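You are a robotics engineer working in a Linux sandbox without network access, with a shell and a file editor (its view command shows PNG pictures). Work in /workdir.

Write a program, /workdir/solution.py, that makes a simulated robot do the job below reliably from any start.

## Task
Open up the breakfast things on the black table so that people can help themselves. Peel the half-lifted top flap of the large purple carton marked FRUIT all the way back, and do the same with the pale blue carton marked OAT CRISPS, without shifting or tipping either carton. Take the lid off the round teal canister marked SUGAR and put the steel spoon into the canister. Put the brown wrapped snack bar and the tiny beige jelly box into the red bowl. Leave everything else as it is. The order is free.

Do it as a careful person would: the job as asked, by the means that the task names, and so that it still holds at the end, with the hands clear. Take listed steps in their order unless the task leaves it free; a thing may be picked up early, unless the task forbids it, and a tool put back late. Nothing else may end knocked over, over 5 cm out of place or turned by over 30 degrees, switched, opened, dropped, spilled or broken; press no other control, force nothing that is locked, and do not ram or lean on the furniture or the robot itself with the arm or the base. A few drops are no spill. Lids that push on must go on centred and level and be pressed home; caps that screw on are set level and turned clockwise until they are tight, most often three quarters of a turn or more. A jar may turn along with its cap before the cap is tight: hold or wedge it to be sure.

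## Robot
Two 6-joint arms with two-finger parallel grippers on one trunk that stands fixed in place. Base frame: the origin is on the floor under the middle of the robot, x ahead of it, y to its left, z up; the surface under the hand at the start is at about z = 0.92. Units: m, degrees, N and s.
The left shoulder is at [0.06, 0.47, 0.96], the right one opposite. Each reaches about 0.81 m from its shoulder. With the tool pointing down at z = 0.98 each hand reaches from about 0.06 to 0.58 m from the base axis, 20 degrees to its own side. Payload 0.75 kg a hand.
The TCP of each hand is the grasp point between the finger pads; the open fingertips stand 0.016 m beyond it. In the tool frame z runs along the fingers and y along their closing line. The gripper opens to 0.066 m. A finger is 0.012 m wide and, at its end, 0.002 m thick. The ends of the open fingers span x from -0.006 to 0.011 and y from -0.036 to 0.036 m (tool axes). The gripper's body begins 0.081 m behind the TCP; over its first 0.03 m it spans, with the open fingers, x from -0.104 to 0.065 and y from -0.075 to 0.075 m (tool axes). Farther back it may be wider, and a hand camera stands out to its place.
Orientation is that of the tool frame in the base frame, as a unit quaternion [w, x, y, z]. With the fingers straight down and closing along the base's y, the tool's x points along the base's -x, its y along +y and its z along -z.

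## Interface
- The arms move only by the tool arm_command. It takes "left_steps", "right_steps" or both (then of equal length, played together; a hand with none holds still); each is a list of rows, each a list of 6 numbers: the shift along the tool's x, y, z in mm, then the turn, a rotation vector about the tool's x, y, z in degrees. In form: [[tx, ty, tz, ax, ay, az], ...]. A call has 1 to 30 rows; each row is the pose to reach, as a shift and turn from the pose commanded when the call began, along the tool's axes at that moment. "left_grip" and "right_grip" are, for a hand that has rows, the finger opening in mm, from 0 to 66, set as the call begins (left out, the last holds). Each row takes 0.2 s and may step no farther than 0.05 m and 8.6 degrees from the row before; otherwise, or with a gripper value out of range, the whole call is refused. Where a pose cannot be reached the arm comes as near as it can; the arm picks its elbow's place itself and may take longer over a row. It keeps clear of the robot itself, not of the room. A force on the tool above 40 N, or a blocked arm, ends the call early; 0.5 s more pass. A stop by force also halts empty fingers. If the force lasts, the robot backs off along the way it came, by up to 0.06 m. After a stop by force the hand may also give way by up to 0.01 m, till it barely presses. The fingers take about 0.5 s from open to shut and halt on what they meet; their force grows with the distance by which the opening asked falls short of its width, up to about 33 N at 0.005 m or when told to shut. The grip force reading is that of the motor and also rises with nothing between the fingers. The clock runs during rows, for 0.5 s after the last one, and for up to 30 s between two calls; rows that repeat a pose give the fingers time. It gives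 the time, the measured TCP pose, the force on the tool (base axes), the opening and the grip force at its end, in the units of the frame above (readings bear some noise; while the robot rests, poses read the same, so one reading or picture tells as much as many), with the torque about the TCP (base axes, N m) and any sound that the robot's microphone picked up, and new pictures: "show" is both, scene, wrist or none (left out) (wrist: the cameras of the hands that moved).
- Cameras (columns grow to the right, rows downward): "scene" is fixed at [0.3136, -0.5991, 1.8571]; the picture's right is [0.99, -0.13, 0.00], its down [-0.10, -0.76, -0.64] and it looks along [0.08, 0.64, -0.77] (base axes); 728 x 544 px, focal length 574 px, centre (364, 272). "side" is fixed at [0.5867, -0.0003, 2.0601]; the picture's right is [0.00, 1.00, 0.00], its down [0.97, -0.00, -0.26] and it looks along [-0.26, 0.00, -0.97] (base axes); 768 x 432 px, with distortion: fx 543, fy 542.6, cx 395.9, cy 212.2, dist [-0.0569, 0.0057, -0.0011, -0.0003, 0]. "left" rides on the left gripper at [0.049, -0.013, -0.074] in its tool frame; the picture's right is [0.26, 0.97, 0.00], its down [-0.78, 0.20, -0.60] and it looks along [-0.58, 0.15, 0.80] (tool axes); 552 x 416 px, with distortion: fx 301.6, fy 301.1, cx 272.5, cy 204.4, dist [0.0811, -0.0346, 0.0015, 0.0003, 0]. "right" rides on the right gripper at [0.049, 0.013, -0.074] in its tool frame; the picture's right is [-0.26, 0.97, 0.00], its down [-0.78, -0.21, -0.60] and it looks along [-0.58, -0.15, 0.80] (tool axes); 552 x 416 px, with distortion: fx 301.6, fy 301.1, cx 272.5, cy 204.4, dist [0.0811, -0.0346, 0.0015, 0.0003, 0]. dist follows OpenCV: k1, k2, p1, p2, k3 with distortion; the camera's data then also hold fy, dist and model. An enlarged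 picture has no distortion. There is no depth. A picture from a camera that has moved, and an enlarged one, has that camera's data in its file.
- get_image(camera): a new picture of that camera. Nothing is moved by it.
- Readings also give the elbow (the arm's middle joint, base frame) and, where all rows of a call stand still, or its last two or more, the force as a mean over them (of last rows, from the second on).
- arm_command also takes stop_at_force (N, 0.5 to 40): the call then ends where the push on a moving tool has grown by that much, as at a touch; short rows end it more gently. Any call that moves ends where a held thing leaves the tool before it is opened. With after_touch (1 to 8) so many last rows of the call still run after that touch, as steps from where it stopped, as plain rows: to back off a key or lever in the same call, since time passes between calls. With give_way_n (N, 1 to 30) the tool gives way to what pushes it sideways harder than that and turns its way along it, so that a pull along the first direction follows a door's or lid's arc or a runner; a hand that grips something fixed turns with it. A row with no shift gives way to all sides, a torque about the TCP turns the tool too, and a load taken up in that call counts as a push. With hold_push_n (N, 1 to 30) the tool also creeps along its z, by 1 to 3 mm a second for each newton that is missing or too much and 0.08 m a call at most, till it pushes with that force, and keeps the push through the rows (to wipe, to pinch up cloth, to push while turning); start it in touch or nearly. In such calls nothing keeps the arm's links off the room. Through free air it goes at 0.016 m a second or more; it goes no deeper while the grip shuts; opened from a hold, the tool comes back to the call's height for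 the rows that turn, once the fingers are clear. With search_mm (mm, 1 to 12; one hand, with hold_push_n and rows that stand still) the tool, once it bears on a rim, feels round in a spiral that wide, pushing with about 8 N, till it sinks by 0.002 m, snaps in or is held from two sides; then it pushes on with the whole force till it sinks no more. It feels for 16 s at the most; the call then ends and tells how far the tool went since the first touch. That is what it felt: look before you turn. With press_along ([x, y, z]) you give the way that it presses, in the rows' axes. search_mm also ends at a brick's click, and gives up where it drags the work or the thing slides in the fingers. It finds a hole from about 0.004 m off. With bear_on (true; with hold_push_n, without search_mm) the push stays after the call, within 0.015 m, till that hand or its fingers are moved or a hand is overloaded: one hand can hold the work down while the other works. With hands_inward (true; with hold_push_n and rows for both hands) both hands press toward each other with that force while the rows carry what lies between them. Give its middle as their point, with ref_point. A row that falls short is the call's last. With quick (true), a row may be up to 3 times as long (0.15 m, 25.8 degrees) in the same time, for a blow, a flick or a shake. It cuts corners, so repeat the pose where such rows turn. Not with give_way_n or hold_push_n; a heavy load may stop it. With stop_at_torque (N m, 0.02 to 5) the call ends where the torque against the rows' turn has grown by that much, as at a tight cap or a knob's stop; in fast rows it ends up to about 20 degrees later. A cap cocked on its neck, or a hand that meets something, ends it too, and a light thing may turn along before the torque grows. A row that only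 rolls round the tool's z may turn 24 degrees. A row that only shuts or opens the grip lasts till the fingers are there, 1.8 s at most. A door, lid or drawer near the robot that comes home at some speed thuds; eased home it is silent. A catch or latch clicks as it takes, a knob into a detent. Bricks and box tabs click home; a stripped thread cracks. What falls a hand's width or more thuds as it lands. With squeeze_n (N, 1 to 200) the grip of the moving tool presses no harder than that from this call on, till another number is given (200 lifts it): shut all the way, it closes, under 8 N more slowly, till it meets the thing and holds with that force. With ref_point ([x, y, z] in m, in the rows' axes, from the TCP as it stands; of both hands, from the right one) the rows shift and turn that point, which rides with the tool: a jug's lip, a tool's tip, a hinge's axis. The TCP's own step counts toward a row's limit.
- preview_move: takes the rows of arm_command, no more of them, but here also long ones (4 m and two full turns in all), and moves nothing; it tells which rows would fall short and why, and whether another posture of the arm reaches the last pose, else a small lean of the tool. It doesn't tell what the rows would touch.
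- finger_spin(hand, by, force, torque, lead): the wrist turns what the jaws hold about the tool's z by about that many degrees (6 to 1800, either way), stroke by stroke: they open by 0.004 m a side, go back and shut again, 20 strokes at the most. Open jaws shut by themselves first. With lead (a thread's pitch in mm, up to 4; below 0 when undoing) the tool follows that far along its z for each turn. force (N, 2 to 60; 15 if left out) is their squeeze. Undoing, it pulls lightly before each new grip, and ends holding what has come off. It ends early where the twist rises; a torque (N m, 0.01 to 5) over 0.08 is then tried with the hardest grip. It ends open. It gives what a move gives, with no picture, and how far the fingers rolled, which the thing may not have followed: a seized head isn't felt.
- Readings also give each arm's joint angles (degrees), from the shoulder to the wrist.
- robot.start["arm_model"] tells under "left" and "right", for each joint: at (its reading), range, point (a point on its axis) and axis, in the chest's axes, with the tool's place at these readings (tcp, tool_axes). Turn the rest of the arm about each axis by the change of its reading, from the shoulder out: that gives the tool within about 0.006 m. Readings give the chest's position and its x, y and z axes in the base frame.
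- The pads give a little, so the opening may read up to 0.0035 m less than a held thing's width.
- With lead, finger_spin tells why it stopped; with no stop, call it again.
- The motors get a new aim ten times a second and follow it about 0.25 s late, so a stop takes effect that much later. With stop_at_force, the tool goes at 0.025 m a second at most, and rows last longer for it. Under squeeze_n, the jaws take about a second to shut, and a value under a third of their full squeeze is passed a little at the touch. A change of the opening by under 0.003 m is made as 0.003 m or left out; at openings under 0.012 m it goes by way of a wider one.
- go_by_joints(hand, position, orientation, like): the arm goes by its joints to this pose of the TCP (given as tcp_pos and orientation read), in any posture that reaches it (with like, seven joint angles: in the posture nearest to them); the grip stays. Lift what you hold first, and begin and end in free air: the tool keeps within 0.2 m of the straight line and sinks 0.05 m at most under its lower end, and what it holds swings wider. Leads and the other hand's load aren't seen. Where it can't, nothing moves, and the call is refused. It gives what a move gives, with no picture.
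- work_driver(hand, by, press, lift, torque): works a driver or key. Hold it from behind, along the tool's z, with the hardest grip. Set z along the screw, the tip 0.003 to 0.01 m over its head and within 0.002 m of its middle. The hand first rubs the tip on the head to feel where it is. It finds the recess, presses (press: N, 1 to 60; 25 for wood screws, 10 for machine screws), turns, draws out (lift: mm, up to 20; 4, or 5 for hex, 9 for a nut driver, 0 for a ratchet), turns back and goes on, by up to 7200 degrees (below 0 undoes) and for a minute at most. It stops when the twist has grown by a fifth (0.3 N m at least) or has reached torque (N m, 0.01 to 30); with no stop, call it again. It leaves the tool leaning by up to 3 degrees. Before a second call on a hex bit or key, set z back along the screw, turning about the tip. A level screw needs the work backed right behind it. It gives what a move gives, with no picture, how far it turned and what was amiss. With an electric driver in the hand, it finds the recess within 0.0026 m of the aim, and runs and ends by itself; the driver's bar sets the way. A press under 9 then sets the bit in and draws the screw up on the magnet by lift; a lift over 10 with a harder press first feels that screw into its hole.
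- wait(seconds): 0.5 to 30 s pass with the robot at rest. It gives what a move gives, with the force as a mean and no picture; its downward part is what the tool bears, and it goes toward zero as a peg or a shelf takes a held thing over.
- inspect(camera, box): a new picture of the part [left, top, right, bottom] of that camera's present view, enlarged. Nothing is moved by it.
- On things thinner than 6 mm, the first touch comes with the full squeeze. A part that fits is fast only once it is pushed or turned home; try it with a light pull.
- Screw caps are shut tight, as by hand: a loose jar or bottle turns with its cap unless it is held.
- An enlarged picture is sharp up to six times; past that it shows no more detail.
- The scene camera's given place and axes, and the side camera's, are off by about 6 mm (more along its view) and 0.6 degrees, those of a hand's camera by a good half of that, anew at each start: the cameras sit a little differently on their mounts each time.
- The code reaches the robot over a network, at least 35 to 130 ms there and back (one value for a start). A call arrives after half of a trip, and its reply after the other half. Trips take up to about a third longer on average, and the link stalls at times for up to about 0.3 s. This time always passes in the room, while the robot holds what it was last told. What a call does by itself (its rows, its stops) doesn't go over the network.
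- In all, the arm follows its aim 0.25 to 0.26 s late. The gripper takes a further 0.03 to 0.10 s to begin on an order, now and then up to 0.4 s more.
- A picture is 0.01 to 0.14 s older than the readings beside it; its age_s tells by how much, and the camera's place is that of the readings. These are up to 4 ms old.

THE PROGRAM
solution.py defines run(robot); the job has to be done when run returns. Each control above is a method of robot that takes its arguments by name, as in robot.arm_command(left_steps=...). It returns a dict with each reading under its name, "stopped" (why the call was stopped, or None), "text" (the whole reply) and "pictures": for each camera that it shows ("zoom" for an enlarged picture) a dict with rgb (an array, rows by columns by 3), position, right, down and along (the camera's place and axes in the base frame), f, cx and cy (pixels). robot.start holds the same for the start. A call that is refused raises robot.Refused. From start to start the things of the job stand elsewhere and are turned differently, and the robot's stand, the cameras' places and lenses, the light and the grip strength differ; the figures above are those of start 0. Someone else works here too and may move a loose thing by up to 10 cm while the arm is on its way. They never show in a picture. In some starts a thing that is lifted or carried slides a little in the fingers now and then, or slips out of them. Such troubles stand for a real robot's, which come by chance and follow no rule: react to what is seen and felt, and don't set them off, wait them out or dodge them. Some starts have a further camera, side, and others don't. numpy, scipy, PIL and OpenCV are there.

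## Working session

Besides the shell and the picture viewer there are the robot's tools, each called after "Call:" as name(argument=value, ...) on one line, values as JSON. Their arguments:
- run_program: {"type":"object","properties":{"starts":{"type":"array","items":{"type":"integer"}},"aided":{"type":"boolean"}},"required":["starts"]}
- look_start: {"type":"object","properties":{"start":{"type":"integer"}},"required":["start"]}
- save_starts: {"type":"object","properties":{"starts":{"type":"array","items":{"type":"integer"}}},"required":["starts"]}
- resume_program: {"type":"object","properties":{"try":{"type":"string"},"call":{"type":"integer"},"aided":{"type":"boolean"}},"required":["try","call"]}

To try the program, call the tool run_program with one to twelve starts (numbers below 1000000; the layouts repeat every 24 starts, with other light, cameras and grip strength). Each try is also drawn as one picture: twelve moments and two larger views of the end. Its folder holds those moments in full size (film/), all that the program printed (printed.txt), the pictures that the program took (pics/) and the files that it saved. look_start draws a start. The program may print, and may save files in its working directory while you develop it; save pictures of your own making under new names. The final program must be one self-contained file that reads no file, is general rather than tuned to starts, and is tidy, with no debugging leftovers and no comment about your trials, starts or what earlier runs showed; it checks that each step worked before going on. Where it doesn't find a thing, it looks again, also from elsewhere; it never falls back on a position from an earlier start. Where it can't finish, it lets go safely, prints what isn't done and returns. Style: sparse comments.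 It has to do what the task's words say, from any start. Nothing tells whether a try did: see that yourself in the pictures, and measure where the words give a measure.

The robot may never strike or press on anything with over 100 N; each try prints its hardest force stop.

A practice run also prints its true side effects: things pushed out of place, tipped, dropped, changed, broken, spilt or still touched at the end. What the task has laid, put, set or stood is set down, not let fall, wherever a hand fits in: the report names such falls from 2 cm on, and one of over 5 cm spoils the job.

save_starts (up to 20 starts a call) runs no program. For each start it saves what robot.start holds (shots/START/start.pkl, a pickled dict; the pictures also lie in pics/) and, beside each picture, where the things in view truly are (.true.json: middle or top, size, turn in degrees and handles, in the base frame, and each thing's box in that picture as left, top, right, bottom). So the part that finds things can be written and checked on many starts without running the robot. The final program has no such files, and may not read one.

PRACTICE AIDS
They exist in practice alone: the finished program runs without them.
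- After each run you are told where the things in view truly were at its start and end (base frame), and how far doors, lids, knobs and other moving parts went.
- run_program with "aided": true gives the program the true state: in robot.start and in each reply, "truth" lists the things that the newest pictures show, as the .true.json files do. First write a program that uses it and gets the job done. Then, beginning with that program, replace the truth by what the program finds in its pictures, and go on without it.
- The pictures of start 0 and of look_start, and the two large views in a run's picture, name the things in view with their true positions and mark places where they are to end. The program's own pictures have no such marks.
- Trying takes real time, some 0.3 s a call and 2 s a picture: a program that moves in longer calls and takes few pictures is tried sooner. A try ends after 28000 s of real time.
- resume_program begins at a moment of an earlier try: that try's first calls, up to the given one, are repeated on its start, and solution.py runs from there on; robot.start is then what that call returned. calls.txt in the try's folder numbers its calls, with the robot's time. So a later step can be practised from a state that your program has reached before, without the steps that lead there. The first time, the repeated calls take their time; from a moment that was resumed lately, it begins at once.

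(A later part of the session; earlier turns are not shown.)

Call:
run_program(starts=[1008,1027,1029,1032,1051,1053,1056,1075,1077,1018,1024,1021], aided=true)

```text
start 1008: the program ran to its end; ended at 479 s after 340 calls; force stops 0; side effects: pastry box flap was not taken as far as it goes; oat box flap was not taken as far as it goes; picture: runs/042_start1008/film.png
truly, at the start (base frame, m): pastry box flap middle [0.552, 0.208, 1.13], turned to 39.6 degrees (shut 0.0, open 170.0); oat cereal box flap middle [0.552, -0.042, 1.135], turned to 39.8 degrees (shut 0.0, open 170.0); canister middle [0.386, 0.162, 0.987], turned 76.0 degrees; spoon middle [0.343, 0.324, 0.929], turned 164.0 degrees; snack bar middle [0.341, -0.225, 0.931], turned 60.0 degrees; bowl middle [0.364, -0.055, 0.946], turned 172.0 degrees; jelly box middle [0.565, -0.3, 0.945], turned -176.0 degrees; lid middle [0.386, 0.162, 1.063], turned 76.0 degrees; sponge middle [0.57, -0.495, 0.936]; pastry pack middle [0.539, 0.262, 0.994], turned -90.0 degrees; raisin box middle [0.347, -0.788, 0.987], turned 0.0 degrees; camera power brick middle [0.595, 0.385, 0.935], turned -90.0 degrees; pastry box middle [0.55, 0.208, 1.015], turned -90.0 degrees; shortbread box middle [0.583, -0.675, 0.957], turned -87.0 degrees; can of soup middle [0.478, -0.79, 0.975], turned -70.0 degrees; right table drawer middle [0.425, -0.58, 0.781], slid to 0.0 (shut 0.0, open 0.33)
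truly, at the end (base frame, m): pastry box flap middle [0.552, 0.208, 1.13], turned to 39.6 degrees (shut 0.0, open 170.0); oat cereal box flap middle [0.552, -0.042, 1.135], turned to 39.8 degrees (shut 0.0, open 170.0); canister middle [0.386, 0.162, 0.987], turned 76.0 degrees; spoon middle [0.405, 0.151, 1.009], turned 151.0 degrees; snack bar middle [0.341, -0.225, 0.931], turned 60.0 degrees; bowl middle [0.364, -0.055, 0.946], turned 172.0 degrees; jelly box middle [0.565, -0.3, 0.945], turned -176.0 degrees; lid middle [0.435, 0.384, 0.945], turned 96.0 degrees; sponge middle [0.57, -0.495, 0.936]; pastry pack middle [0.539, 0.262, 0.994], turned -90.0 degrees; raisin box middle [0.347, -0.788, 0.987], turned 0.0 degrees; camera power brick middle [0.6, 0.386, 0.935], turned -95.0 degrees; pastry box middle [0.55, 0.208, 1.015], turned -90.0 degrees; shortbread box middle [0.583, -0.675, 0.957], turned -87.0 degrees; can of soup middle [0.478, -0.79, 0.975], turned -70.0 degrees; right table drawer middle [0.425, -0.58, 0.781], slid to 0.0 (shut 0.0, open 0.33)
truly, parts that move: pastry box flap turns from 0 (shut) to 170 (open) degrees: 39.6 at the start, 39.6 to 39.6 on the way, 39.6 at the end; oat cereal box flap turns from 0 (shut) to 170 (open) degrees: 39.8 at the start, 39.8 to 39.8 on the way, 39.8 at the end; right table drawer slides from 0 (shut) to 330 (open) mm: 0 at the start, 0 to 0 on the way, 0 at the end; left table drawer slides from 0 (shut) to 330 (open) mm: 0 at the start, 0 to 0 on the way, 0 at the end
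Setback: the spoon has moved
 hold x0.008 a134 tw0 ln0 op0.0063 gf22
Setback: the spoon has to be taken in another way
 hold x0.008 a134 tw0 ln0 op0.0065 gf22
Setback: the spoon has to be taken in another way
 hold x0.008 a134 tw0 ln0 op0.0066 gf22
 hold x-0.027 a76 tw0 ln0 op0.0085 gf22
 turn 0 t86 planned t85 0.0085
True

start 1027: the program ran to its end; ended at 191 s after 140 calls; force stops 0; side effects: pastry box flap was not taken as far as it goes; oat box flap was not taken as far as it goes; picture: runs/042_start1027/film.png
truly, at the start (base frame, m): pastry box flap middle [0.552, 0.14, 1.13], turned to 39.6 degrees (shut 0.0, open 170.0); oat cereal box flap middle [0.552, -0.11, 1.135], turned to 39.8 degrees (shut 0.0, open 170.0); canister middle [0.367, 0.075, 0.987], turned 75.0 degrees; spoon middle [0.446, 0.327, 0.929], turned 162.0 degrees; snack bar middle [0.425, -0.322, 0.931], turned -159.0 degrees; bowl middle [0.39, -0.08, 0.946], turned -90.0 degrees; jelly box middle [0.46, -0.2, 0.945], turned -119.0 degrees; raisin box middle [0.347, -0.588, 0.987], turned 0.0 degrees; can of soup middle [0.478, -0.59, 0.975], turned -70.0 degrees; rice cake box middle [0.365, -0.716, 1.005], turned -96.0 degrees; shortbread box middle [0.583, -0.475, 0.957], turned -87.0 degrees; camera power brick middle [0.595, 0.585, 0.935], turned -90.0 degrees; can of vegetables middle [0.52, -0.725, 0.961], turned -90.0 degrees; sponge middle [0.57, -0.295, 0.936]; pastry pack middle [0.539, 0.194, 0.994], turned -90.0 degrees; right table drawer middle [0.425, -0.38, 0.781], slid to 0.0 (shut 0.0, open 0.33)
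truly, at the end (base frame, m): pastry box flap middle [0.552, 0.14, 1.13], turned to 39.6 degrees (shut 0.0, open 170.0); oat cereal box flap middle [0.552, -0.11, 1.135], turned to 39.8 degrees (shut 0.0, open 170.0); canister middle [0.365, 0.074, 0.987], turned 75.0 degrees; spoon middle [0.387, 0.074, 1.009], turned -179.0 degrees; snack bar middle [0.425, -0.322, 0.931], turned -159.0 degrees; bowl middle [0.39, -0.08, 0.946], turned -90.0 degrees; jelly box middle [0.46, -0.2, 0.945], turned -119.0 degrees; raisin box middle [0.347, -0.588, 0.987], turned 0.0 degrees; can of soup middle [0.478, -0.59, 0.975], turned -70.0 degrees; rice cake box middle [0.365, -0.716, 1.005], turned -96.0 degrees; lid middle [0.349, 0.251, 0.942], turned 96.0 degrees; shortbread box middle [0.583, -0.475, 0.957], turned -87.0 degrees; camera power brick middle [0.595, 0.585, 0.935], turned -90.0 degrees; can of vegetables middle [0.52, -0.725, 0.961], turned -90.0 degrees; sponge middle [0.57, -0.295, 0.936]; pastry pack middle [0.539, 0.194, 0.994], turned -90.0 degrees
truly, parts that move: pastry box flap turns from 0 (shut) to 170 (open) degrees: 39.6 at the start, 39.6 to 39.6 on the way, 39.6 at the end; oat cereal box flap turns from 0 (shut) to 170 (open) degrees: 39.8 at the start, 39.8 to 39.8 on the way, 39.8 at the end; right table drawer slides from 0 (shut) to 330 (open) mm: 0 at the start, 0 to 0 on the way, 0 at the end; left table drawer slides from 0 (shut) to 330 (open) mm: 0 at the start, 0 to 0 on the way, 0 at the end
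 hold x-0.045 a90 tw12 ln0 op0.0098 gf23
 turn 0 t86 planned t85 0.0098
True

start 1029: the program ran to its end; ended at 455 s after 333 calls; force stops 0; side effects: canister tipped; canister was pushed out of place; pastry box flap was not taken as far as it goes; oat box flap was not taken as far as it goes; picture: runs/042_start1029/film.png
truly, at the start (base frame, m): pastry box flap middle [0.602, 0.149, 1.13], turned to 39.6 degrees (shut 0.0, open 170.0); oat cereal box flap middle [0.602, -0.101, 1.135], turned to 39.8 degrees (shut 0.0, open 170.0); canister middle [0.385, 0.081, 0.987], turned 176.0 degrees; spoon middle [0.4, 0.25, 0.929], turned 153.0 degrees; snack bar middle [0.397, -0.324, 0.931], turned 137.0 degrees; bowl middle [0.446, -0.09, 0.946], turned -167.0 degrees; jelly box middle [0.671, -0.203, 0.945], turned 8.0 degrees; sponge middle [0.62, -0.545, 0.936]; lid middle [0.385, 0.081, 1.063], turned 176.0 degrees; raisin box middle [0.397, -0.838, 0.987], turned 0.0 degrees; pastry pack middle [0.589, 0.203, 0.994], turned -90.0 degrees; camera power brick middle [0.645, 0.335, 0.935], turned -90.0 degrees; camera mains cord middle [0.466, 0.424, 0.761]; right table drawer middle [0.475, -0.63, 0.781], slid to 0.0 (shut 0.0, open 0.33)
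truly, at the end (base frame, m): pastry box flap middle [0.602, 0.149, 1.13], turned to 39.6 degrees (shut 0.0, open 170.0); oat cereal box flap middle [0.602, -0.101, 1.135], turned to 39.8 degrees (shut 0.0, open 170.0); canister middle [0.398, 0.223, 0.972], turned -82.0 degrees; spoon middle [0.451, 0.223, 0.931], turned -174.0 degrees; snack bar middle [0.397, -0.324, 0.931], turned 137.0 degrees; bowl middle [0.446, -0.09, 0.946], turned -167.0 degrees; jelly box middle [0.671, -0.203, 0.945], turned 8.0 degrees; sponge middle [0.62, -0.545, 0.936]; raisin box middle [0.397, -0.838, 0.987], turned 0.0 degrees; pastry pack middle [0.589, 0.203, 0.994], turned -90.0 degrees; camera mains cord middle [0.466, 0.424, 0.761]; camera power brick middle [0.645, 0.335, 0.935], turned -90.0 degrees; right table drawer middle [0.475, -0.63, 0.781], slid to 0.0 (shut 0.0, open 0.33); pastry pack middle [0.611, 0.203, 0.994], turned -90.0 degrees
truly, parts that move: pastry box flap turns from 0 (shut) to 170 (open) degrees: 39.6 at the start, 39.6 to 39.6 on the way, 39.6 at the end; oat cereal box flap turns from 0 (shut) to 170 (open) degrees: 39.8 at the start, 39.8 to 39.8 on the way, 39.8 at the end; right table drawer slides from 0 (shut) to 330 (open) mm: 0 at the start, 0 to 0 on the way, 0 at the end; left table drawer slides from 0 (shut) to 330 (open) mm: 0 at the start, 0 to 0 on the way, 0 at the end
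Setback: the spoon has moved
Setback: the left arm stopped in row 5 (left hand): the held thing left the tool; the commanded pose is now the measured one
 hold x-0.045 a90 tw0 ln0 op0.0096 gf33
Setback: the left arm stopped in row 5 (left hand): the held thing left the tool; the commanded pose is now the measured one
 hold x0.008 a134 tw0 ln0 op0.0053 gf33
 hold x-0.045 a90 tw0 ln0 op0.0096 gf32
 turn -28 t99 planned t85 0.0017
Setback: the spoon has turned in the fingers
 turn 16 t99 planned t86 0.0017
Setback: the spoon has turned in the fingers
Setback: the spoon was not found
False

start 1032: the program ran to its end; ended at 183 s after 139 calls; force stops 0; side effects: pastry box flap was not taken as far as it goes; oat box flap was not taken as far as it goes; picture: runs/042_start1032/film.png
truly, at the start (base frame, m): pastry box flap middle [0.552, 0.208, 1.13], turned to 39.6 degrees (shut 0.0, open 170.0); oat cereal box flap middle [0.552, -0.042, 1.135], turned to 39.8 degrees (shut 0.0, open 170.0); canister middle [0.386, 0.162, 0.987], turned 76.0 degrees; spoon middle [0.343, 0.324, 0.929], turned 164.0 degrees; snack bar middle [0.341, -0.225, 0.931], turned 60.0 degrees; bowl middle [0.364, -0.055, 0.946], turned 172.0 degrees; jelly box middle [0.565, -0.3, 0.945], turned -176.0 degrees; lid middle [0.386, 0.162, 1.063], turned 76.0 degrees; sponge middle [0.57, -0.495, 0.936]; pastry pack middle [0.539, 0.262, 0.994], turned -90.0 degrees; raisin box middle [0.347, -0.788, 0.987], turned 0.0 degrees; camera power brick middle [0.595, 0.385, 0.935], turned -90.0 degrees; pastry box middle [0.55, 0.208, 1.015], turned -90.0 degrees; shortbread box middle [0.583, -0.675, 0.957], turned -87.0 degrees; can of soup middle [0.478, -0.79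, 0.975], turned -70.0 degrees; right table drawer middle [0.425, -0.58, 0.781], slid to 0.0 (shut 0.0, open 0.33)
truly, at the end (base frame, m): pastry box flap middle [0.552, 0.208, 1.13], turned to 39.6 degrees (shut 0.0, open 170.0); oat cereal box flap middle [0.552, -0.042, 1.135], turned to 39.8 degrees (shut 0.0, open 170.0); canister middle [0.386, 0.162, 0.987], turned 76.0 degrees; spoon middle [0.386, 0.141, 1.009], turned 88.0 degrees; snack bar middle [0.341, -0.225, 0.931], turned 60.0 degrees; bowl middle [0.364, -0.055, 0.946], turned 172.0 degrees; jelly box middle [0.565, -0.3, 0.945], turned -176.0 degrees; lid middle [0.408, 0.402, 0.942], turned 96.0 degrees; sponge middle [0.57, -0.495, 0.936]; pastry pack middle [0.539, 0.262, 0.994], turned -90.0 degrees; raisin box middle [0.347, -0.788, 0.987], turned 0.0 degrees; camera power brick middle [0.595, 0.385, 0.935], turned -90.0 degrees; pastry box middle [0.55, 0.208, 1.015], turned -90.0 degrees; shortbread box middle [0.583, -0.675, 0.957], turned -87.0 degrees; can of soup middle [0.478, -0.79, 0.975], turned -70.0 degrees; right table drawer middle [0.425, -0.58, 0.781], slid to 0.0 (shut 0.0, open 0.33)
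truly, parts that move: pastry box flap turns from 0 (shut) to 170 (open) degrees: 39.6 at the start, 39.6 to 39.6 on the way, 39.6 at the end; oat cereal box flap turns from 0 (shut) to 170 (open) degrees: 39.8 at the start, 39.8 to 39.8 on the way, 39.8 at the end; right table drawer slides from 0 (shut) to 330 (open) mm: 0 at the start, 0 to 0 on the way, 0 at the end; left table drawer slides from 0 (shut) to 330 (open) mm: 0 at the start, 0 to 0 on the way, 0 at the end
 hold x-0.045 a90 tw0 ln0 op0.0099 gf27
 turn 0 t85 planned t85 0.0099
True

start 1051: the program ran to its end; ended at 246 s after 197 calls; force stops 0; side effects: pastry box flap was not taken as far as it goes; oat box flap was not taken as far as it goes; picture: runs/042_start1051/film.png
truly, at the start (base frame, m): pastry box flap middle [0.552, 0.14, 1.13], turned to 39.6 degrees (shut 0.0, open 170.0); oat cereal box flap middle [0.552, -0.11, 1.135], turned to 39.8 degrees (shut 0.0, open 170.0); canister middle [0.367, 0.075, 0.987], turned 75.0 degrees; spoon middle [0.446, 0.327, 0.929], turned 162.0 degrees; snack bar middle [0.425, -0.322, 0.931], turned -159.0 degrees; bowl middle [0.39, -0.08, 0.946], turned -90.0 degrees; jelly box middle [0.46, -0.2, 0.945], turned -119.0 degrees; raisin box middle [0.347, -0.588, 0.987], turned 0.0 degrees; can of soup middle [0.478, -0.59, 0.975], turned -70.0 degrees; rice cake box middle [0.365, -0.716, 1.005], turned -96.0 degrees; shortbread box middle [0.583, -0.475, 0.957], turned -87.0 degrees; camera power brick middle [0.595, 0.585, 0.935], turned -90.0 degrees; can of vegetables middle [0.52, -0.725, 0.961], turned -90.0 degrees; sponge middle [0.57, -0.295, 0.936]; right table drawer middle [0.425, -0.38, 0.781],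 slid to 0.0 (shut 0.0, open 0.33); lid middle [0.367, 0.075, 1.063], turned 75.0 degrees
truly, at the end (base frame, m): pastry box flap middle [0.552, 0.14, 1.13], turned to 39.6 degrees (shut 0.0, open 170.0); oat cereal box flap middle [0.552, -0.11, 1.135], turned to 39.8 degrees (shut 0.0, open 170.0); canister middle [0.367, 0.075, 0.987], turned 75.0 degrees; spoon middle [0.374, 0.056, 1.008], turned 102.0 degrees; snack bar middle [0.425, -0.322, 0.931], turned -159.0 degrees; bowl middle [0.39, -0.08, 0.946], turned -90.0 degrees; jelly box middle [0.46, -0.2, 0.945], turned -119.0 degrees; raisin box middle [0.347, -0.588, 0.987], turned 0.0 degrees; can of soup middle [0.478, -0.59, 0.975], turned -70.0 degrees; rice cake box middle [0.365, -0.716, 1.005], turned -96.0 degrees; lid middle [0.348, 0.253, 0.942], turned 94.0 degrees; shortbread box middle [0.583, -0.475, 0.957], turned -87.0 degrees; camera power brick middle [0.595, 0.585, 0.935], turned -90.0 degrees; can of vegetables middle [0.52, -0.725, 0.961], turned -90.0 degrees; sponge middle [0.57, -0.295, 0.936]; right table drawer middle [0.425, -0.38, 0.781], slid to 0.0 (shut 0.0, open 0.33)
truly, parts that move: pastry box flap turns from 0 (shut) to 170 (open) degrees: 39.6 at the start, 39.6 to 39.6 on the way, 39.6 at the end; oat cereal box flap turns from 0 (shut) to 170 (open) degrees: 39.8 at the start, 39.8 to 39.8 on the way, 39.8 at the end; right table drawer slides from 0 (shut) to 330 (open) mm: 0 at the start, 0 to 0 on the way, 0 at the end; left table drawer slides from 0 (shut) to 330 (open) mm: 0 at the start, 0 to 0 on the way, 0 at the end
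 hold x-0.046 a83 tw1 ln6 op0.0096 gf24
Setback: the spoon has to be taken in another way
 hold x-0.046 a83 tw1 ln6 op0.0096 gf24
 turn 0 t86 planned t85 0.0096
True

start 1053: the program ran to its end; ended at 205 s after 160 calls; force stops 0; side effects: pastry box flap was not taken as far as it goes; oat box flap was not taken as far as it goes; picture: runs/042_start1053/film.png
truly, at the start (base frame, m): pastry box flap middle [0.602, 0.149, 1.13], turned to 39.6 degrees (shut 0.0, open 170.0); oat cereal box flap middle [0.602, -0.101, 1.135], turned to 39.8 degrees (shut 0.0, open 170.0); canister middle [0.385, 0.081, 0.987], turned 176.0 degrees; spoon middle [0.4, 0.25, 0.929], turned 153.0 degrees; snack bar middle [0.397, -0.324, 0.931], turned 137.0 degrees; bowl middle [0.446, -0.09, 0.946], turned -167.0 degrees; jelly box middle [0.671, -0.203, 0.945], turned 8.0 degrees; sponge middle [0.62, -0.545, 0.936]; lid middle [0.385, 0.081, 1.063], turned 176.0 degrees; raisin box middle [0.397, -0.838, 0.987], turned 0.0 degrees; camera power brick middle [0.645, 0.335, 0.935], turned -90.0 degrees; camera mains cord middle [0.466, 0.424, 0.761]; right table drawer middle [0.475, -0.63, 0.781], slid to 0.0 (shut 0.0, open 0.33)
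truly, at the end (base frame, m): pastry box flap middle [0.602, 0.149, 1.13], turned to 39.6 degrees (shut 0.0, open 170.0); oat cereal box flap middle [0.602, -0.101, 1.135], turned to 39.8 degrees (shut 0.0, open 170.0); canister middle [0.385, 0.08, 0.987], turned 176.0 degrees; spoon middle [0.406, 0.076, 1.009], turned 165.0 degrees; snack bar middle [0.397, -0.324, 0.931], turned 137.0 degrees; bowl middle [0.446, -0.09, 0.946], turned -167.0 degrees; jelly box middle [0.671, -0.203, 0.945], turned 8.0 degrees; lid middle [0.438, 0.342, 0.942], turned -164.0 degrees; sponge middle [0.62, -0.545, 0.936]; raisin box middle [0.397, -0.838, 0.987], turned 0.0 degrees; camera power brick middle [0.645, 0.335, 0.935], turned -90.0 degrees; camera mains cord middle [0.466, 0.424, 0.761]; right table drawer middle [0.475, -0.63, 0.781], slid to 0.0 (shut 0.0, open 0.33)
truly, parts that move: pastry box flap turns from 0 (shut) to 170 (open) degrees: 39.6 at the start, 39.6 to 39.6 on the way, 39.6 at the end; oat cereal box flap turns from 0 (shut) to 170 (open) degrees: 39.8 at the start, 39.8 to 39.8 on the way, 39.8 at the end; right table drawer slides from 0 (shut) to 330 (open) mm: 0 at the start, 0 to 0 on the way, 0 at the end; left table drawer slides from 0 (shut) to 330 (open) mm: 0 at the start, 0 to 0 on the way, 0 at the end
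Setback: the spoon is not in view
 hold x-0.046 a83 tw1 ln6 op0.0099 gf30
 turn 0 t86 planned t85 0.0099
True

start 1056: the program ran to its end; ended at 188 s after 139 calls; force stops 0; side effects: pastry box flap was not taken as far as it goes; oat box flap was not taken as far as it goes; picture: runs/042_start1056/film.png
truly, at the start (base frame, m): pastry box flap middle [0.552, 0.208, 1.13], turned to 39.6 degrees (shut 0.0, open 170.0); oat cereal box flap middle [0.552, -0.042, 1.135], turned to 39.8 degrees (shut 0.0, open 170.0); canister middle [0.386, 0.162, 0.987], turned 76.0 degrees; spoon middle [0.343, 0.324, 0.929], turned 164.0 degrees; snack bar middle [0.341, -0.225, 0.931], turned 60.0 degrees; bowl middle [0.364, -0.055, 0.946], turned 172.0 degrees; jelly box middle [0.565, -0.3, 0.945], turned -176.0 degrees; lid middle [0.386, 0.162, 1.063], turned 76.0 degrees; sponge middle [0.57, -0.495, 0.936]; pastry pack middle [0.539, 0.262, 0.994], turned -90.0 degrees; raisin box middle [0.347, -0.788, 0.987], turned 0.0 degrees; camera power brick middle [0.595, 0.385, 0.935], turned -90.0 degrees; pastry box middle [0.55, 0.208, 1.015], turned -90.0 degrees; shortbread box middle [0.583, -0.675, 0.957], turned -87.0 degrees; can of soup middle [0.478, -0.79, 0.975], turned -70.0 degrees; right table drawer middle [0.425, -0.58, 0.781], slid to 0.0 (shut 0.0, open 0.33)
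truly, at the end (base frame, m): pastry box flap middle [0.552, 0.208, 1.13], turned to 39.6 degrees (shut 0.0, open 170.0); oat cereal box flap middle [0.552, -0.042, 1.135], turned to 39.8 degrees (shut 0.0, open 170.0); canister middle [0.386, 0.162, 0.987], turned 76.0 degrees; spoon middle [0.384, 0.141, 1.009], turned 90.0 degrees; snack bar middle [0.341, -0.225, 0.931], turned 60.0 degrees; bowl middle [0.364, -0.055, 0.946], turned 172.0 degrees; jelly box middle [0.565, -0.3, 0.945], turned -176.0 degrees; lid middle [0.438, 0.389, 0.942], turned 95.0 degrees; sponge middle [0.57, -0.495, 0.936]; pastry pack middle [0.539, 0.262, 0.994], turned -90.0 degrees; raisin box middle [0.347, -0.788, 0.987], turned 0.0 degrees; camera power brick middle [0.608, 0.389, 0.935], turned -97.0 degrees; pastry box middle [0.55, 0.208, 1.015], turned -90.0 degrees; shortbread box middle [0.583, -0.675, 0.957], turned -87.0 degrees; can of soup middle [0.478, -0.79, 0.975], turned -70.0 degrees; right table drawer middle [0.425, -0.58, 0.781], slid to 0.0 (shut 0.0, open 0.33)
truly, parts that move: pastry box flap turns from 0 (shut) to 170 (open) degrees: 39.6 at the start, 39.6 to 39.6 on the way, 39.6 at the end; oat cereal box flap turns from 0 (shut) to 170 (open) degrees: 39.8 at the start, 39.8 to 39.8 on the way, 39.8 at the end; right table drawer slides from 0 (shut) to 330 (open) mm: 0 at the start, 0 to 0 on the way, 0 at the end; left table drawer slides from 0 (shut) to 330 (open) mm: 0 at the start, 0 to 0 on the way, 0 at the end
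 hold x-0.045 a90 tw0 ln0 op0.0096 gf31
 turn 0 t86 planned t85 0.0096
True

start 1075: the program ran to its end; ended at 195 s after 157 calls; force stops 0; side effects: pastry box flap was not taken as far as it goes; oat box flap was not taken as far as it goes; picture: runs/042_start1075/film.png
truly, at the start (base frame, m): pastry box flap middle [0.552, 0.14, 1.13], turned to 39.6 degrees (shut 0.0, open 170.0); oat cereal box flap middle [0.552, -0.11, 1.135], turned to 39.8 degrees (shut 0.0, open 170.0); canister middle [0.367, 0.075, 0.987], turned 75.0 degrees; spoon middle [0.446, 0.327, 0.929], turned 162.0 degrees; snack bar middle [0.425, -0.322, 0.931], turned -159.0 degrees; bowl middle [0.39, -0.08, 0.946], turned -90.0 degrees; jelly box middle [0.46, -0.2, 0.945], turned -119.0 degrees; raisin box middle [0.347, -0.588, 0.987], turned 0.0 degrees; can of soup middle [0.478, -0.59, 0.975], turned -70.0 degrees; rice cake box middle [0.365, -0.716, 1.005], turned -96.0 degrees; shortbread box middle [0.583, -0.475, 0.957], turned -87.0 degrees; camera power brick middle [0.595, 0.585, 0.935], turned -90.0 degrees; can of vegetables middle [0.52, -0.725, 0.961], turned -90.0 degrees; sponge middle [0.57, -0.295, 0.936]; pastry pack middle [0.539, 0.194, 0.994], turned -90.0 degrees; right table drawer middle [0.425, -0.38, 0.781], slid to 0.0 (shut 0.0, open 0.33)
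truly, at the end (base frame, m): pastry box flap middle [0.552, 0.14, 1.13], turned to 39.6 degrees (shut 0.0, open 170.0); oat cereal box flap middle [0.552, -0.11, 1.135], turned to 39.8 degrees (shut 0.0, open 170.0); canister middle [0.366, 0.074, 0.987], turned 75.0 degrees; spoon middle [0.384, 0.059, 1.01], turned 135.0 degrees; snack bar middle [0.425, -0.322, 0.931], turned -159.0 degrees; bowl middle [0.39, -0.08, 0.946], turned -90.0 degrees; jelly box middle [0.46, -0.2, 0.945], turned -119.0 degrees; raisin box middle [0.347, -0.588, 0.987], turned 0.0 degrees; can of soup middle [0.478, -0.59, 0.975], turned -70.0 degrees; rice cake box middle [0.365, -0.716, 1.005], turned -96.0 degrees; lid middle [0.347, 0.241, 0.942], turned 95.0 degrees; shortbread box middle [0.583, -0.475, 0.957], turned -87.0 degrees; camera power brick middle [0.595, 0.585, 0.935], turned -90.0 degrees; can of vegetables middle [0.52, -0.725, 0.961], turned -90.0 degrees; sponge middle [0.57, -0.295, 0.936]; pastry pack middle [0.539, 0.194, 0.994], turned -90.0 degrees
truly, parts that move: pastry box flap turns from 0 (shut) to 170 (open) degrees: 39.6 at the start, 39.6 to 39.6 on the way, 39.6 at the end; oat cereal box flap turns from 0 (shut) to 170 (open) degrees: 39.8 at the start, 39.8 to 39.8 on the way, 39.8 at the end; right table drawer slides from 0 (shut) to 330 (open) mm: 0 at the start, 0 to 0 on the way, 0 at the end; left table drawer slides from 0 (shut) to 330 (open) mm: 0 at the start, 0 to 0 on the way, 0 at the end
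Setback: the spoon has moved
 hold x-0.029 a62 tw3 ln5 op0.0077 gf32
 turn 0 t87 planned t85 0.008
True

start 1077: the program ran to its end; ended at 180 s after 139 calls; force stops 0; side effects: pastry box flap was not taken as far as it goes; oat box flap was not taken as far as it goes; picture: runs/042_start1077/film.png
truly, at the start (base frame, m): pastry box flap middle [0.602, 0.149, 1.13], turned to 39.6 degrees (shut 0.0, open 170.0); oat cereal box flap middle [0.602, -0.101, 1.135], turned to 39.8 degrees (shut 0.0, open 170.0); canister middle [0.385, 0.081, 0.987], turned 176.0 degrees; spoon middle [0.4, 0.25, 0.929], turned 153.0 degrees; snack bar middle [0.397, -0.324, 0.931], turned 137.0 degrees; bowl middle [0.446, -0.09, 0.946], turned -167.0 degrees; jelly box middle [0.671, -0.203, 0.945], turned 8.0 degrees; sponge middle [0.62, -0.545, 0.936]; lid middle [0.385, 0.081, 1.063], turned 176.0 degrees; raisin box middle [0.397, -0.838, 0.987], turned 0.0 degrees; camera power brick middle [0.645, 0.335, 0.935], turned -90.0 degrees; camera mains cord middle [0.466, 0.424, 0.761]; right table drawer middle [0.475, -0.63, 0.781], slid to 0.0 (shut 0.0, open 0.33)
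truly, at the end (base frame, m): pastry box flap middle [0.602, 0.149, 1.13], turned to 39.6 degrees (shut 0.0, open 170.0); oat cereal box flap middle [0.602, -0.101, 1.135], turned to 39.8 degrees (shut 0.0, open 170.0); canister middle [0.386, 0.081, 0.987], turned 177.0 degrees; spoon middle [0.386, 0.059, 1.009], turned 90.0 degrees; snack bar middle [0.397, -0.324, 0.931], turned 137.0 degrees; bowl middle [0.446, -0.09, 0.946], turned -167.0 degrees; jelly box middle [0.671, -0.203, 0.945], turned 8.0 degrees; lid middle [0.439, 0.343, 0.942], turned -163.0 degrees; sponge middle [0.62, -0.545, 0.936]; raisin box middle [0.397, -0.838, 0.987], turned 0.0 degrees; camera power brick middle [0.645, 0.335, 0.935], turned -90.0 degrees; camera mains cord middle [0.466, 0.424, 0.761]; right table drawer middle [0.475, -0.63, 0.781], slid to 0.0 (shut 0.0, open 0.33)
truly, parts that move: pastry box flap turns from 0 (shut) to 170 (open) degrees: 39.6 at the start, 39.6 to 39.6 on the way, 39.6 at the end; oat cereal box flap turns from 0 (shut) to 170 (open) degrees: 39.8 at the start, 39.8 to 39.8 on the way, 39.8 at the end; right table drawer slides from 0 (shut) to 330 (open) mm: 0 at the start, 0 to 0 on the way, 0 at the end; left table drawer slides from 0 (shut) to 330 (open) mm: 0 at the start, 0 to 0 on the way, 0 at the end
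 hold x-0.045 a90 tw0 ln0 op0.0097 gf33
 turn 0 t86 planned t85 0.0097
True

start 1018: the program ran to its end; ended at 197 s after 140 calls; force stops 0; side effects: pastry box flap was not taken as far as it goes; oat box flap was not taken as far as it goes; picture: runs/042_start1018/film.png
truly, at the start (base frame, m): pastry box flap middle [0.552, 0.099, 1.13], turned to 39.6 degrees (shut 0.0, open 170.0); oat cereal box flap middle [0.552, -0.151, 1.135], turned to 39.8 degrees (shut 0.0, open 170.0); canister middle [0.362, 0.041, 0.987], turned 130.0 degrees; spoon middle [0.342, 0.276, 0.929], turned 158.0 degrees; snack bar middle [0.378, -0.337, 0.931], turned -118.0 degrees; bowl middle [0.362, -0.144, 0.946], turned 98.0 degrees; jelly box middle [0.6, -0.306, 0.945], turned -18.0 degrees; raisin box middle [0.347, -0.688, 0.987], turned 0.0 degrees; can of soup middle [0.478, -0.69, 0.975], turned -70.0 degrees; sponge middle [0.57, -0.395, 0.936]; shortbread box middle [0.583, -0.575, 0.957], turned -87.0 degrees; camera power brick middle [0.595, 0.485, 0.935], turned -90.0 degrees; rice cake box middle [0.365, -0.816, 1.005], turned -96.0 degrees; right table drawer middle [0.425, -0.48, 0.781], slid to 0.0 (shut 0.0, open 0.33); pastry pack middle [0.539, 0.153, 0.994], turned -90.0 degrees; camera mains cord middle [0.416, 0.574, 0.761]
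truly, at the end (base frame, m): pastry box flap middle [0.552, 0.099, 1.13], turned to 39.6 degrees (shut 0.0, open 170.0); oat cereal box flap middle [0.552, -0.151, 1.135], turned to 39.8 degrees (shut 0.0, open 170.0); canister middle [0.362, 0.042, 0.987], turned 129.0 degrees; spoon middle [0.376, 0.023, 1.01], turned 122.0 degrees; snack bar middle [0.378, -0.337, 0.931], turned -118.0 degrees; bowl middle [0.362, -0.144, 0.946], turned 98.0 degrees; jelly box middle [0.6, -0.306, 0.945], turned -18.0 degrees; raisin box middle [0.347, -0.688, 0.987], turned 0.0 degrees; lid middle [0.469, 0.346, 0.942], turned 169.0 degrees; can of soup middle [0.478, -0.69, 0.975], turned -70.0 degrees; sponge middle [0.57, -0.395, 0.936]; shortbread box middle [0.583, -0.575, 0.957], turned -87.0 degrees; camera power brick middle [0.595, 0.485, 0.935], turned -90.0 degrees; rice cake box middle [0.365, -0.816, 1.005], turned -96.0 degrees; right table drawer middle [0.425, -0.48, 0.781], slid to 0.0 (shut 0.0, open 0.33); pastry pack middle [0.539, 0.153, 0.994], turned -90.0 degrees
truly, parts that move: pastry box flap turns from 0 (shut) to 170 (open) degrees: 39.6 at the start, 39.6 to 39.6 on the way, 39.6 at the end; oat cereal box flap turns from 0 (shut) to 170 (open) degrees: 39.8 at the start, 39.8 to 39.8 on the way, 39.8 at the end; right table drawer slides from 0 (shut) to 330 (open) mm: 0 at the start, 0 to 0 on the way, 0 at the end; left table drawer slides from 0 (shut) to 330 (open) mm: 0 at the start, 0 to 0 on the way, 0 at the end
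 hold x-0.027 a76 tw-1 ln6 op0.0086 gf22
 turn 0 t87 planned t85 0.0086
True

start 1024: the program ran to its end; ended at 180 s after 138 calls; force stops 0; side effects: pastry box flap was not taken as far as it goes; oat box flap was not taken as far as it goes; picture: runs/042_start1024/film.png
truly, at the start (base frame, m): pastry box flap middle [0.552, 0.115, 1.13], turned to 39.6 degrees (shut 0.0, open 170.0); oat cereal box flap middle [0.552, -0.135, 1.135], turned to 39.8 degrees (shut 0.0, open 170.0); canister middle [0.448, 0.057, 0.987], turned -175.0 degrees; spoon middle [0.335, 0.251, 0.929], turned 140.0 degrees; snack bar middle [0.453, -0.32, 0.931], turned -2.0 degrees; bowl middle [0.372, -0.104, 0.946], turned -6.0 degrees; jelly box middle [0.485, -0.383, 0.945], turned 67.0 degrees; sponge middle [0.57, -0.495, 0.936]; raisin box middle [0.347, -0.788, 0.987], turned 0.0 degrees; camera power brick middle [0.595, 0.385, 0.935], turned -90.0 degrees; shortbread box middle [0.583, -0.675, 0.957], turned -87.0 degrees; can of soup middle [0.478, -0.79, 0.975], turned -70.0 degrees; right table drawer middle [0.425, -0.58, 0.781], slid to 0.0 (shut 0.0, open 0.33); camera mains cord middle [0.416, 0.474, 0.761]; pastry pack middle [0.561, 0.169, 0.994], turned -90.0 degrees; oat cereal box middle [0.55, -0.135, 1.019], turned -90.0 degrees
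truly, at the end (base frame, m): pastry box flap middle [0.552, 0.115, 1.13], turned to 39.6 degrees (shut 0.0, open 170.0); oat cereal box flap middle [0.552, -0.135, 1.135], turned to 39.8 degrees (shut 0.0, open 170.0); canister middle [0.447, 0.056, 0.987], turned -175.0 degrees; spoon middle [0.464, 0.043, 1.009], turned 131.0 degrees; snack bar middle [0.453, -0.32, 0.931], turned -2.0 degrees; bowl middle [0.372, -0.104, 0.946], turned -6.0 degrees; jelly box middle [0.485, -0.383, 0.945], turned 67.0 degrees; lid middle [0.459, 0.292, 0.942], turned -155.0 degrees; sponge middle [0.57, -0.495, 0.936]; raisin box middle [0.347, -0.788, 0.987], turned 0.0 degrees; camera power brick middle [0.595, 0.385, 0.935], turned -90.0 degrees; shortbread box middle [0.583, -0.675, 0.957], turned -87.0 degrees; can of soup middle [0.478, -0.79, 0.975], turned -70.0 degrees; right table drawer middle [0.425, -0.58, 0.781], slid to 0.0 (shut 0.0, open 0.33); camera mains cord middle [0.416, 0.474, 0.761]; pastry pack middle [0.561, 0.169, 0.994], turned -90.0 degrees
truly, parts that move: pastry box flap turns from 0 (shut) to 170 (open) degrees: 39.6 at the start, 39.6 to 39.6 on the way, 39.6 at the end; oat cereal box flap turns from 0 (shut) to 170 (open) degrees: 39.8 at the start, 39.8 to 39.8 on the way, 39.8 at the end; right table drawer slides from 0 (shut) to 330 (open) mm: 0 at the start, 0 to 0 on the way, 0 at the end; left table drawer slides from 0 (shut) to 330 (open) mm: 0 at the start, 0 to 0 on the way, 0 at the end
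 hold x-0.029 a62 tw3 ln5 op0.0077 gf33
 turn 0 t85 planned t85 0.0077
True

start 1021: the program ran to its end; ended at 194 s after 141 calls; force stops 0; side effects: pastry box flap was not taken as far as it goes; oat box flap was not taken as far as it goes; picture: runs/042_start1021/film.png
truly, at the start (base frame, m): pastry box flap middle [0.552, 0.127, 1.13], turned to 39.6 degrees (shut 0.0, open 170.0); oat cereal box flap middle [0.552, -0.123, 1.135], turned to 39.8 degrees (shut 0.0, open 170.0); canister middle [0.334, 0.085, 0.987], turned 7.0 degrees; spoon middle [0.388, 0.254, 0.929], turned 86.0 degrees; snack bar middle [0.339, -0.218, 0.931], turned 15.0 degrees; bowl middle [0.39, -0.093, 0.946], turned -90.0 degrees; jelly box middle [0.45, -0.263, 0.945], turned -94.0 degrees; sponge middle [0.57, -0.495, 0.936]; raisin box middle [0.347, -0.788, 0.987], turned 0.0 degrees; camera power brick middle [0.595, 0.385, 0.935], turned -90.0 degrees; lid middle [0.334, 0.085, 1.063], turned 7.0 degrees; shortbread box middle [0.583, -0.675, 0.957], turned -87.0 degrees; can of soup middle [0.478, -0.79, 0.975], turned -70.0 degrees; right table drawer middle [0.425, -0.58, 0.781], slid to 0.0 (shut 0.0, open 0.33); camera mains cord middle [0.416, 0.474, 0.761]; pastry pack middle [0.561, 0.181, 0.994], turned -90.0 degrees
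truly, at the end (base frame, m): pastry box flap middle [0.552, 0.127, 1.13], turned to 39.6 degrees (shut 0.0, open 170.0); oat cereal box flap middle [0.552, -0.123, 1.135], turned to 39.8 degrees (shut 0.0, open 170.0); canister middle [0.334, 0.085, 0.987], turned 7.0 degrees; spoon middle [0.345, 0.065, 1.01], turned 117.0 degrees; snack bar middle [0.339, -0.218, 0.931], turned 15.0 degrees; bowl middle [0.39, -0.093, 0.946], turned -90.0 degrees; jelly box middle [0.45, -0.263, 0.945], turned -94.0 degrees; lid middle [0.48, 0.305, 0.942], turned 67.0 degrees; sponge middle [0.57, -0.495, 0.936]; raisin box middle [0.347, -0.788, 0.987], turned 0.0 degrees; camera power brick middle [0.595, 0.385, 0.935], turned -90.0 degrees; shortbread box middle [0.583, -0.675, 0.957], turned -87.0 degrees; can of soup middle [0.478, -0.79, 0.975], turned -70.0 degrees; right table drawer middle [0.425, -0.58, 0.781], slid to 0.0 (shut 0.0, open 0.33); camera mains cord middle [0.416, 0.474, 0.761]; pastry pack middle [0.561, 0.181, 0.994], turned -90.0 degrees
truly, parts that move: pastry box flap turns from 0 (shut) to 170 (open) degrees: 39.6 at the start, 39.6 to 39.6 on the way, 39.6 at the end; oat cereal box flap turns from 0 (shut) to 170 (open) degrees: 39.8 at the start, 39.8 to 39.8 on the way, 39.8 at the end; right table drawer slides from 0 (shut) to 330 (open) mm: 0 at the start, 0 to 0 on the way, 0 at the end; left table drawer slides from 0 (shut) to 330 (open) mm: 0 at the start, 0 to 0 on the way, 0 at the end
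 hold x-0.027 a76 tw1 ln6 op0.0082 gf33
 turn 0 t85 planned t85 0.0082
True
```

View /workdir/runs/042_start1029/film.png

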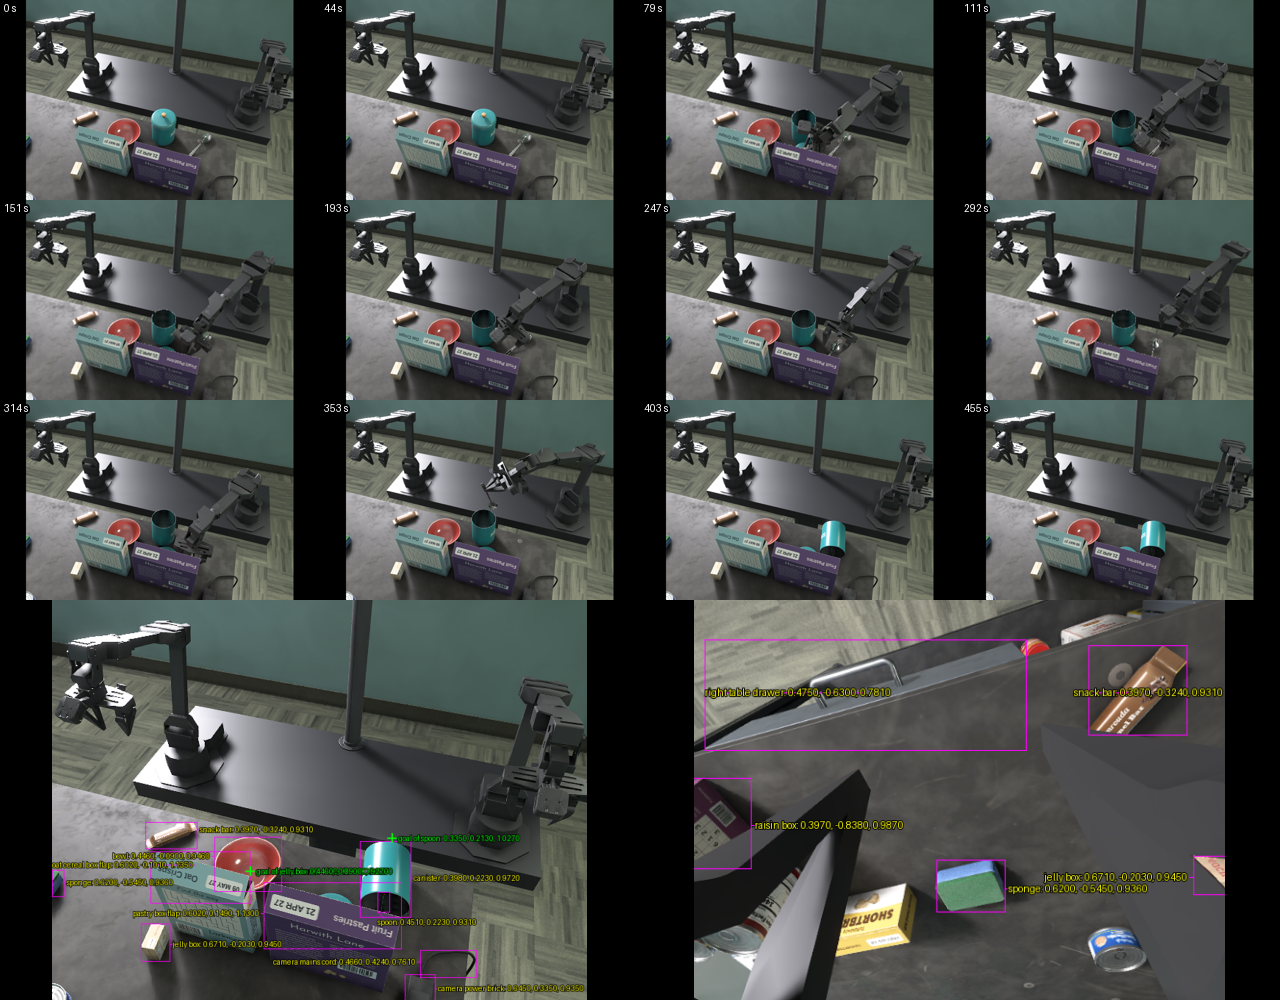

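```bash
cd /workdir && grep -nE "study|grip0.0|stopped|left the" runs/042_start1029/dev.txt | cut -c1-210 | sed -n '8,80p'
```

```text
76:  study70 ['bowl', 'canister', 'fruit', 'oat', 'bar', 'jelly', 'spoon', 'lid'] found ['bowl', 'canister', 'fruit', 'oat', 'bar', 'jelly', 'spoon'] :: bowl 2,-1/0 | canister 2,-2/0 | fruit 1,-2/-0 fl40(40) pi
81:  study74 ['spoon'] found ['spoon'] :: spoon 2,-2/-0 cpu0.4
86:  study78 ['spoon'] found ['spoon'] :: spoon 2,-2/-0 cpu0.4
95:  study86 ['spoon'] found ['spoon'] :: spoon 92,-52/178 cpu1.5
101:  study91 ['spoon'] found ['spoon'] :: spoon 91,-52/178 cpu0.5
106:  study95 ['spoon'] found ['spoon'] :: spoon 92,-52/178 cpu1.6
114:  study102 ['spoon'] found ['spoon'] :: spoon 92,-52/178 cpu1.7
124:#112 t150 l rows5 end[0.0, 0.0, 0.0, 0.0, 0.0, 0.0] grip0.0 -> tcp[0.4696, 0.223, 0.9354] F[0.0, 1.0, 8.0] op0.0116 gf33  
126:#114 t153 l rows5 end[-3.5, -3.2, -49.7, 0.3, 0.4, 0.3] gripNone -> tcp[0.4536, 0.2288, 1.0045] F[4.0, -2.0, 4.0] op0.0000 gf26 stopped in row 5 (left hand): the held thing left the tool; the commanded pose
127:#115 t155 l rows5 end[0.0, 0.0, 0.0, 0.0, 0.0, 0.0] grip0.0 -> tcp[0.4535, 0.2288, 1.0043] F[2.0, -1.0, 3.0] op0.0000 gf26  
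134:  study121 ['canister'] found ['canister'] :: canister 2,-2/0 cpu0.4
139:  study125 ['canister'] found ['canister'] :: canister 2,-1/0 cpu0.4
145:  study130 ['canister'] found ['canister'] :: canister 2,-1/0 cpu0.4
151:  study135 ['spoon', ''] found ['spoon'] :: spoon 4,-3/-0 cpu1.9
156:  study139 ['spoon'] found ['spoon'] :: spoon 3,-3/-0 cpu0.5
161:  study143 ['spoon'] found ['spoon'] :: spoon 3,-3/-0 cpu0.4
170:  study151 ['spoon'] found ['spoon'] :: spoon 3,-3/-0 cpu1.8
181:#162 t215 l rows5 end[0.0, 0.0, 0.0, 0.0, 0.0, 0.0] grip0.0 -> tcp[0.4323, 0.223, 0.9368] F[-6.0, 4.0, 4.0] op0.0096 gf33  
186:  study166 ['canister'] found ['canister'] :: canister 4,0/0 cpu0.2
187:#167 t221 l rows5 end[23.9, -3.4, -92.2, 0.4, -12.1, 0.5] gripNone -> tcp[0.413, 0.2334, 1.1094] F[5.0, -4.0, 5.0] op0.0000 gf26 stopped in row 5 (left hand): the held thing left the tool; the commanded pos
188:#168 t223 l rows5 end[0.0, 0.0, 0.0, 0.0, 0.0, 0.0] grip0.0 -> tcp[0.4133, 0.2337, 1.1093] F[-1.0, -0.0, -0.0] op0.0000 gf25  
194:  study173 ['spoon', ''] found ['spoon'] :: spoon 1,-2/-2 cpu2.0
200:  study178 ['spoon'] found ['spoon'] :: spoon 2,-2/-2 cpu0.5
205:  study182 ['spoon'] found ['spoon'] :: spoon 1,-1/-2 cpu0.5
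213:  study189 ['spoon'] found ['spoon'] :: spoon 1,-1/-2 cpu0.4
222:#198 t258 l rows5 end[0.0, 0.0, 0.0, 0.0, 0.0, 0.0] grip0.0 -> tcp[0.4596, 0.2353, 0.9313] F[-2.0, 1.0, 5.0] op0.0053 gf33  
227:  study202 ['canister'] found ['canister'] :: canister 4,-1/0 cpu0.3
241:#216 t281 l rows5 end[0.0, 0.0, 0.0, 0.0, 0.0, 0.0] grip0.0 -> tcp[0.4427, 0.2483, 0.9318] F[3.0, -3.0, 7.0] op0.0056 gf34  
249:  study223 ['spoon', ''] found ['spoon'] :: spoon 2,-2/-2 cpu0.5
255:  study228 ['spoon'] found ['spoon'] :: spoon 2,-2/-2 cpu0.5
261:  study233 ['spoon'] found ['spoon'] :: spoon 2,-2/-2 cpu0.4
270:  study241 ['spoon'] found ['spoon'] :: spoon 2,-2/-2 cpu0.4
280:#251 t326 l rows5 end[0.0, 0.0, 0.0, 0.0, 0.0, 0.0] grip0.0 -> tcp[0.4949, 0.2361, 0.9367] F[8.0, -5.0, 10.0] op0.0096 gf33  
285:  study255 ['canister'] found ['canister'] :: canister 5,-1/0 cpu0.3
294:  study263 ['canister'] found ['canister'] :: canister 4,-1/0 cpu0.4
295:#264 t348 l rows5 end[0.0, 0.0, 0.0, 0.0, 0.0, 0.0] grip0.0 -> tcp[0.3945, 0.1039, 1.2323] F[16.0, -6.0, 3.0] op0.0017 gf33  
298:  study266 ['canister'] found ['canister'] :: canister 3,-1/0 cpu0.3
304:  study271 ['canister'] found ['canister'] :: canister 2,-1/0 cpu0.4
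305:#272 t355 l rows5 end[0.0, 0.0, 0.0, 0.0, 0.0, 0.0] grip0.0 -> tcp[0.3801, 0.0979, 1.2233] F[13.0, -10.0, 10.0] op0.0017 gf32  
328:  study294 ['bowl', 'canister', 'fruit', 'oat', 'bar', 'jelly', 'lid'] found ['bowl', 'fruit', 'oat', 'lid', 'bar', 'jelly'] :: bowl 1,-1/0 | canister -11,-143/0 | fruit 0,-3/-0 fl40(40) piv[0.627, 0.149, 1
334:  study299 ['spoon', ''] found [] :: spoon? cpu1.9
352:  study316 ['spoon'] found [] :: spoon? cpu3.0
369:  study332 ['spoon'] found [] :: spoon? cpu3.0
```

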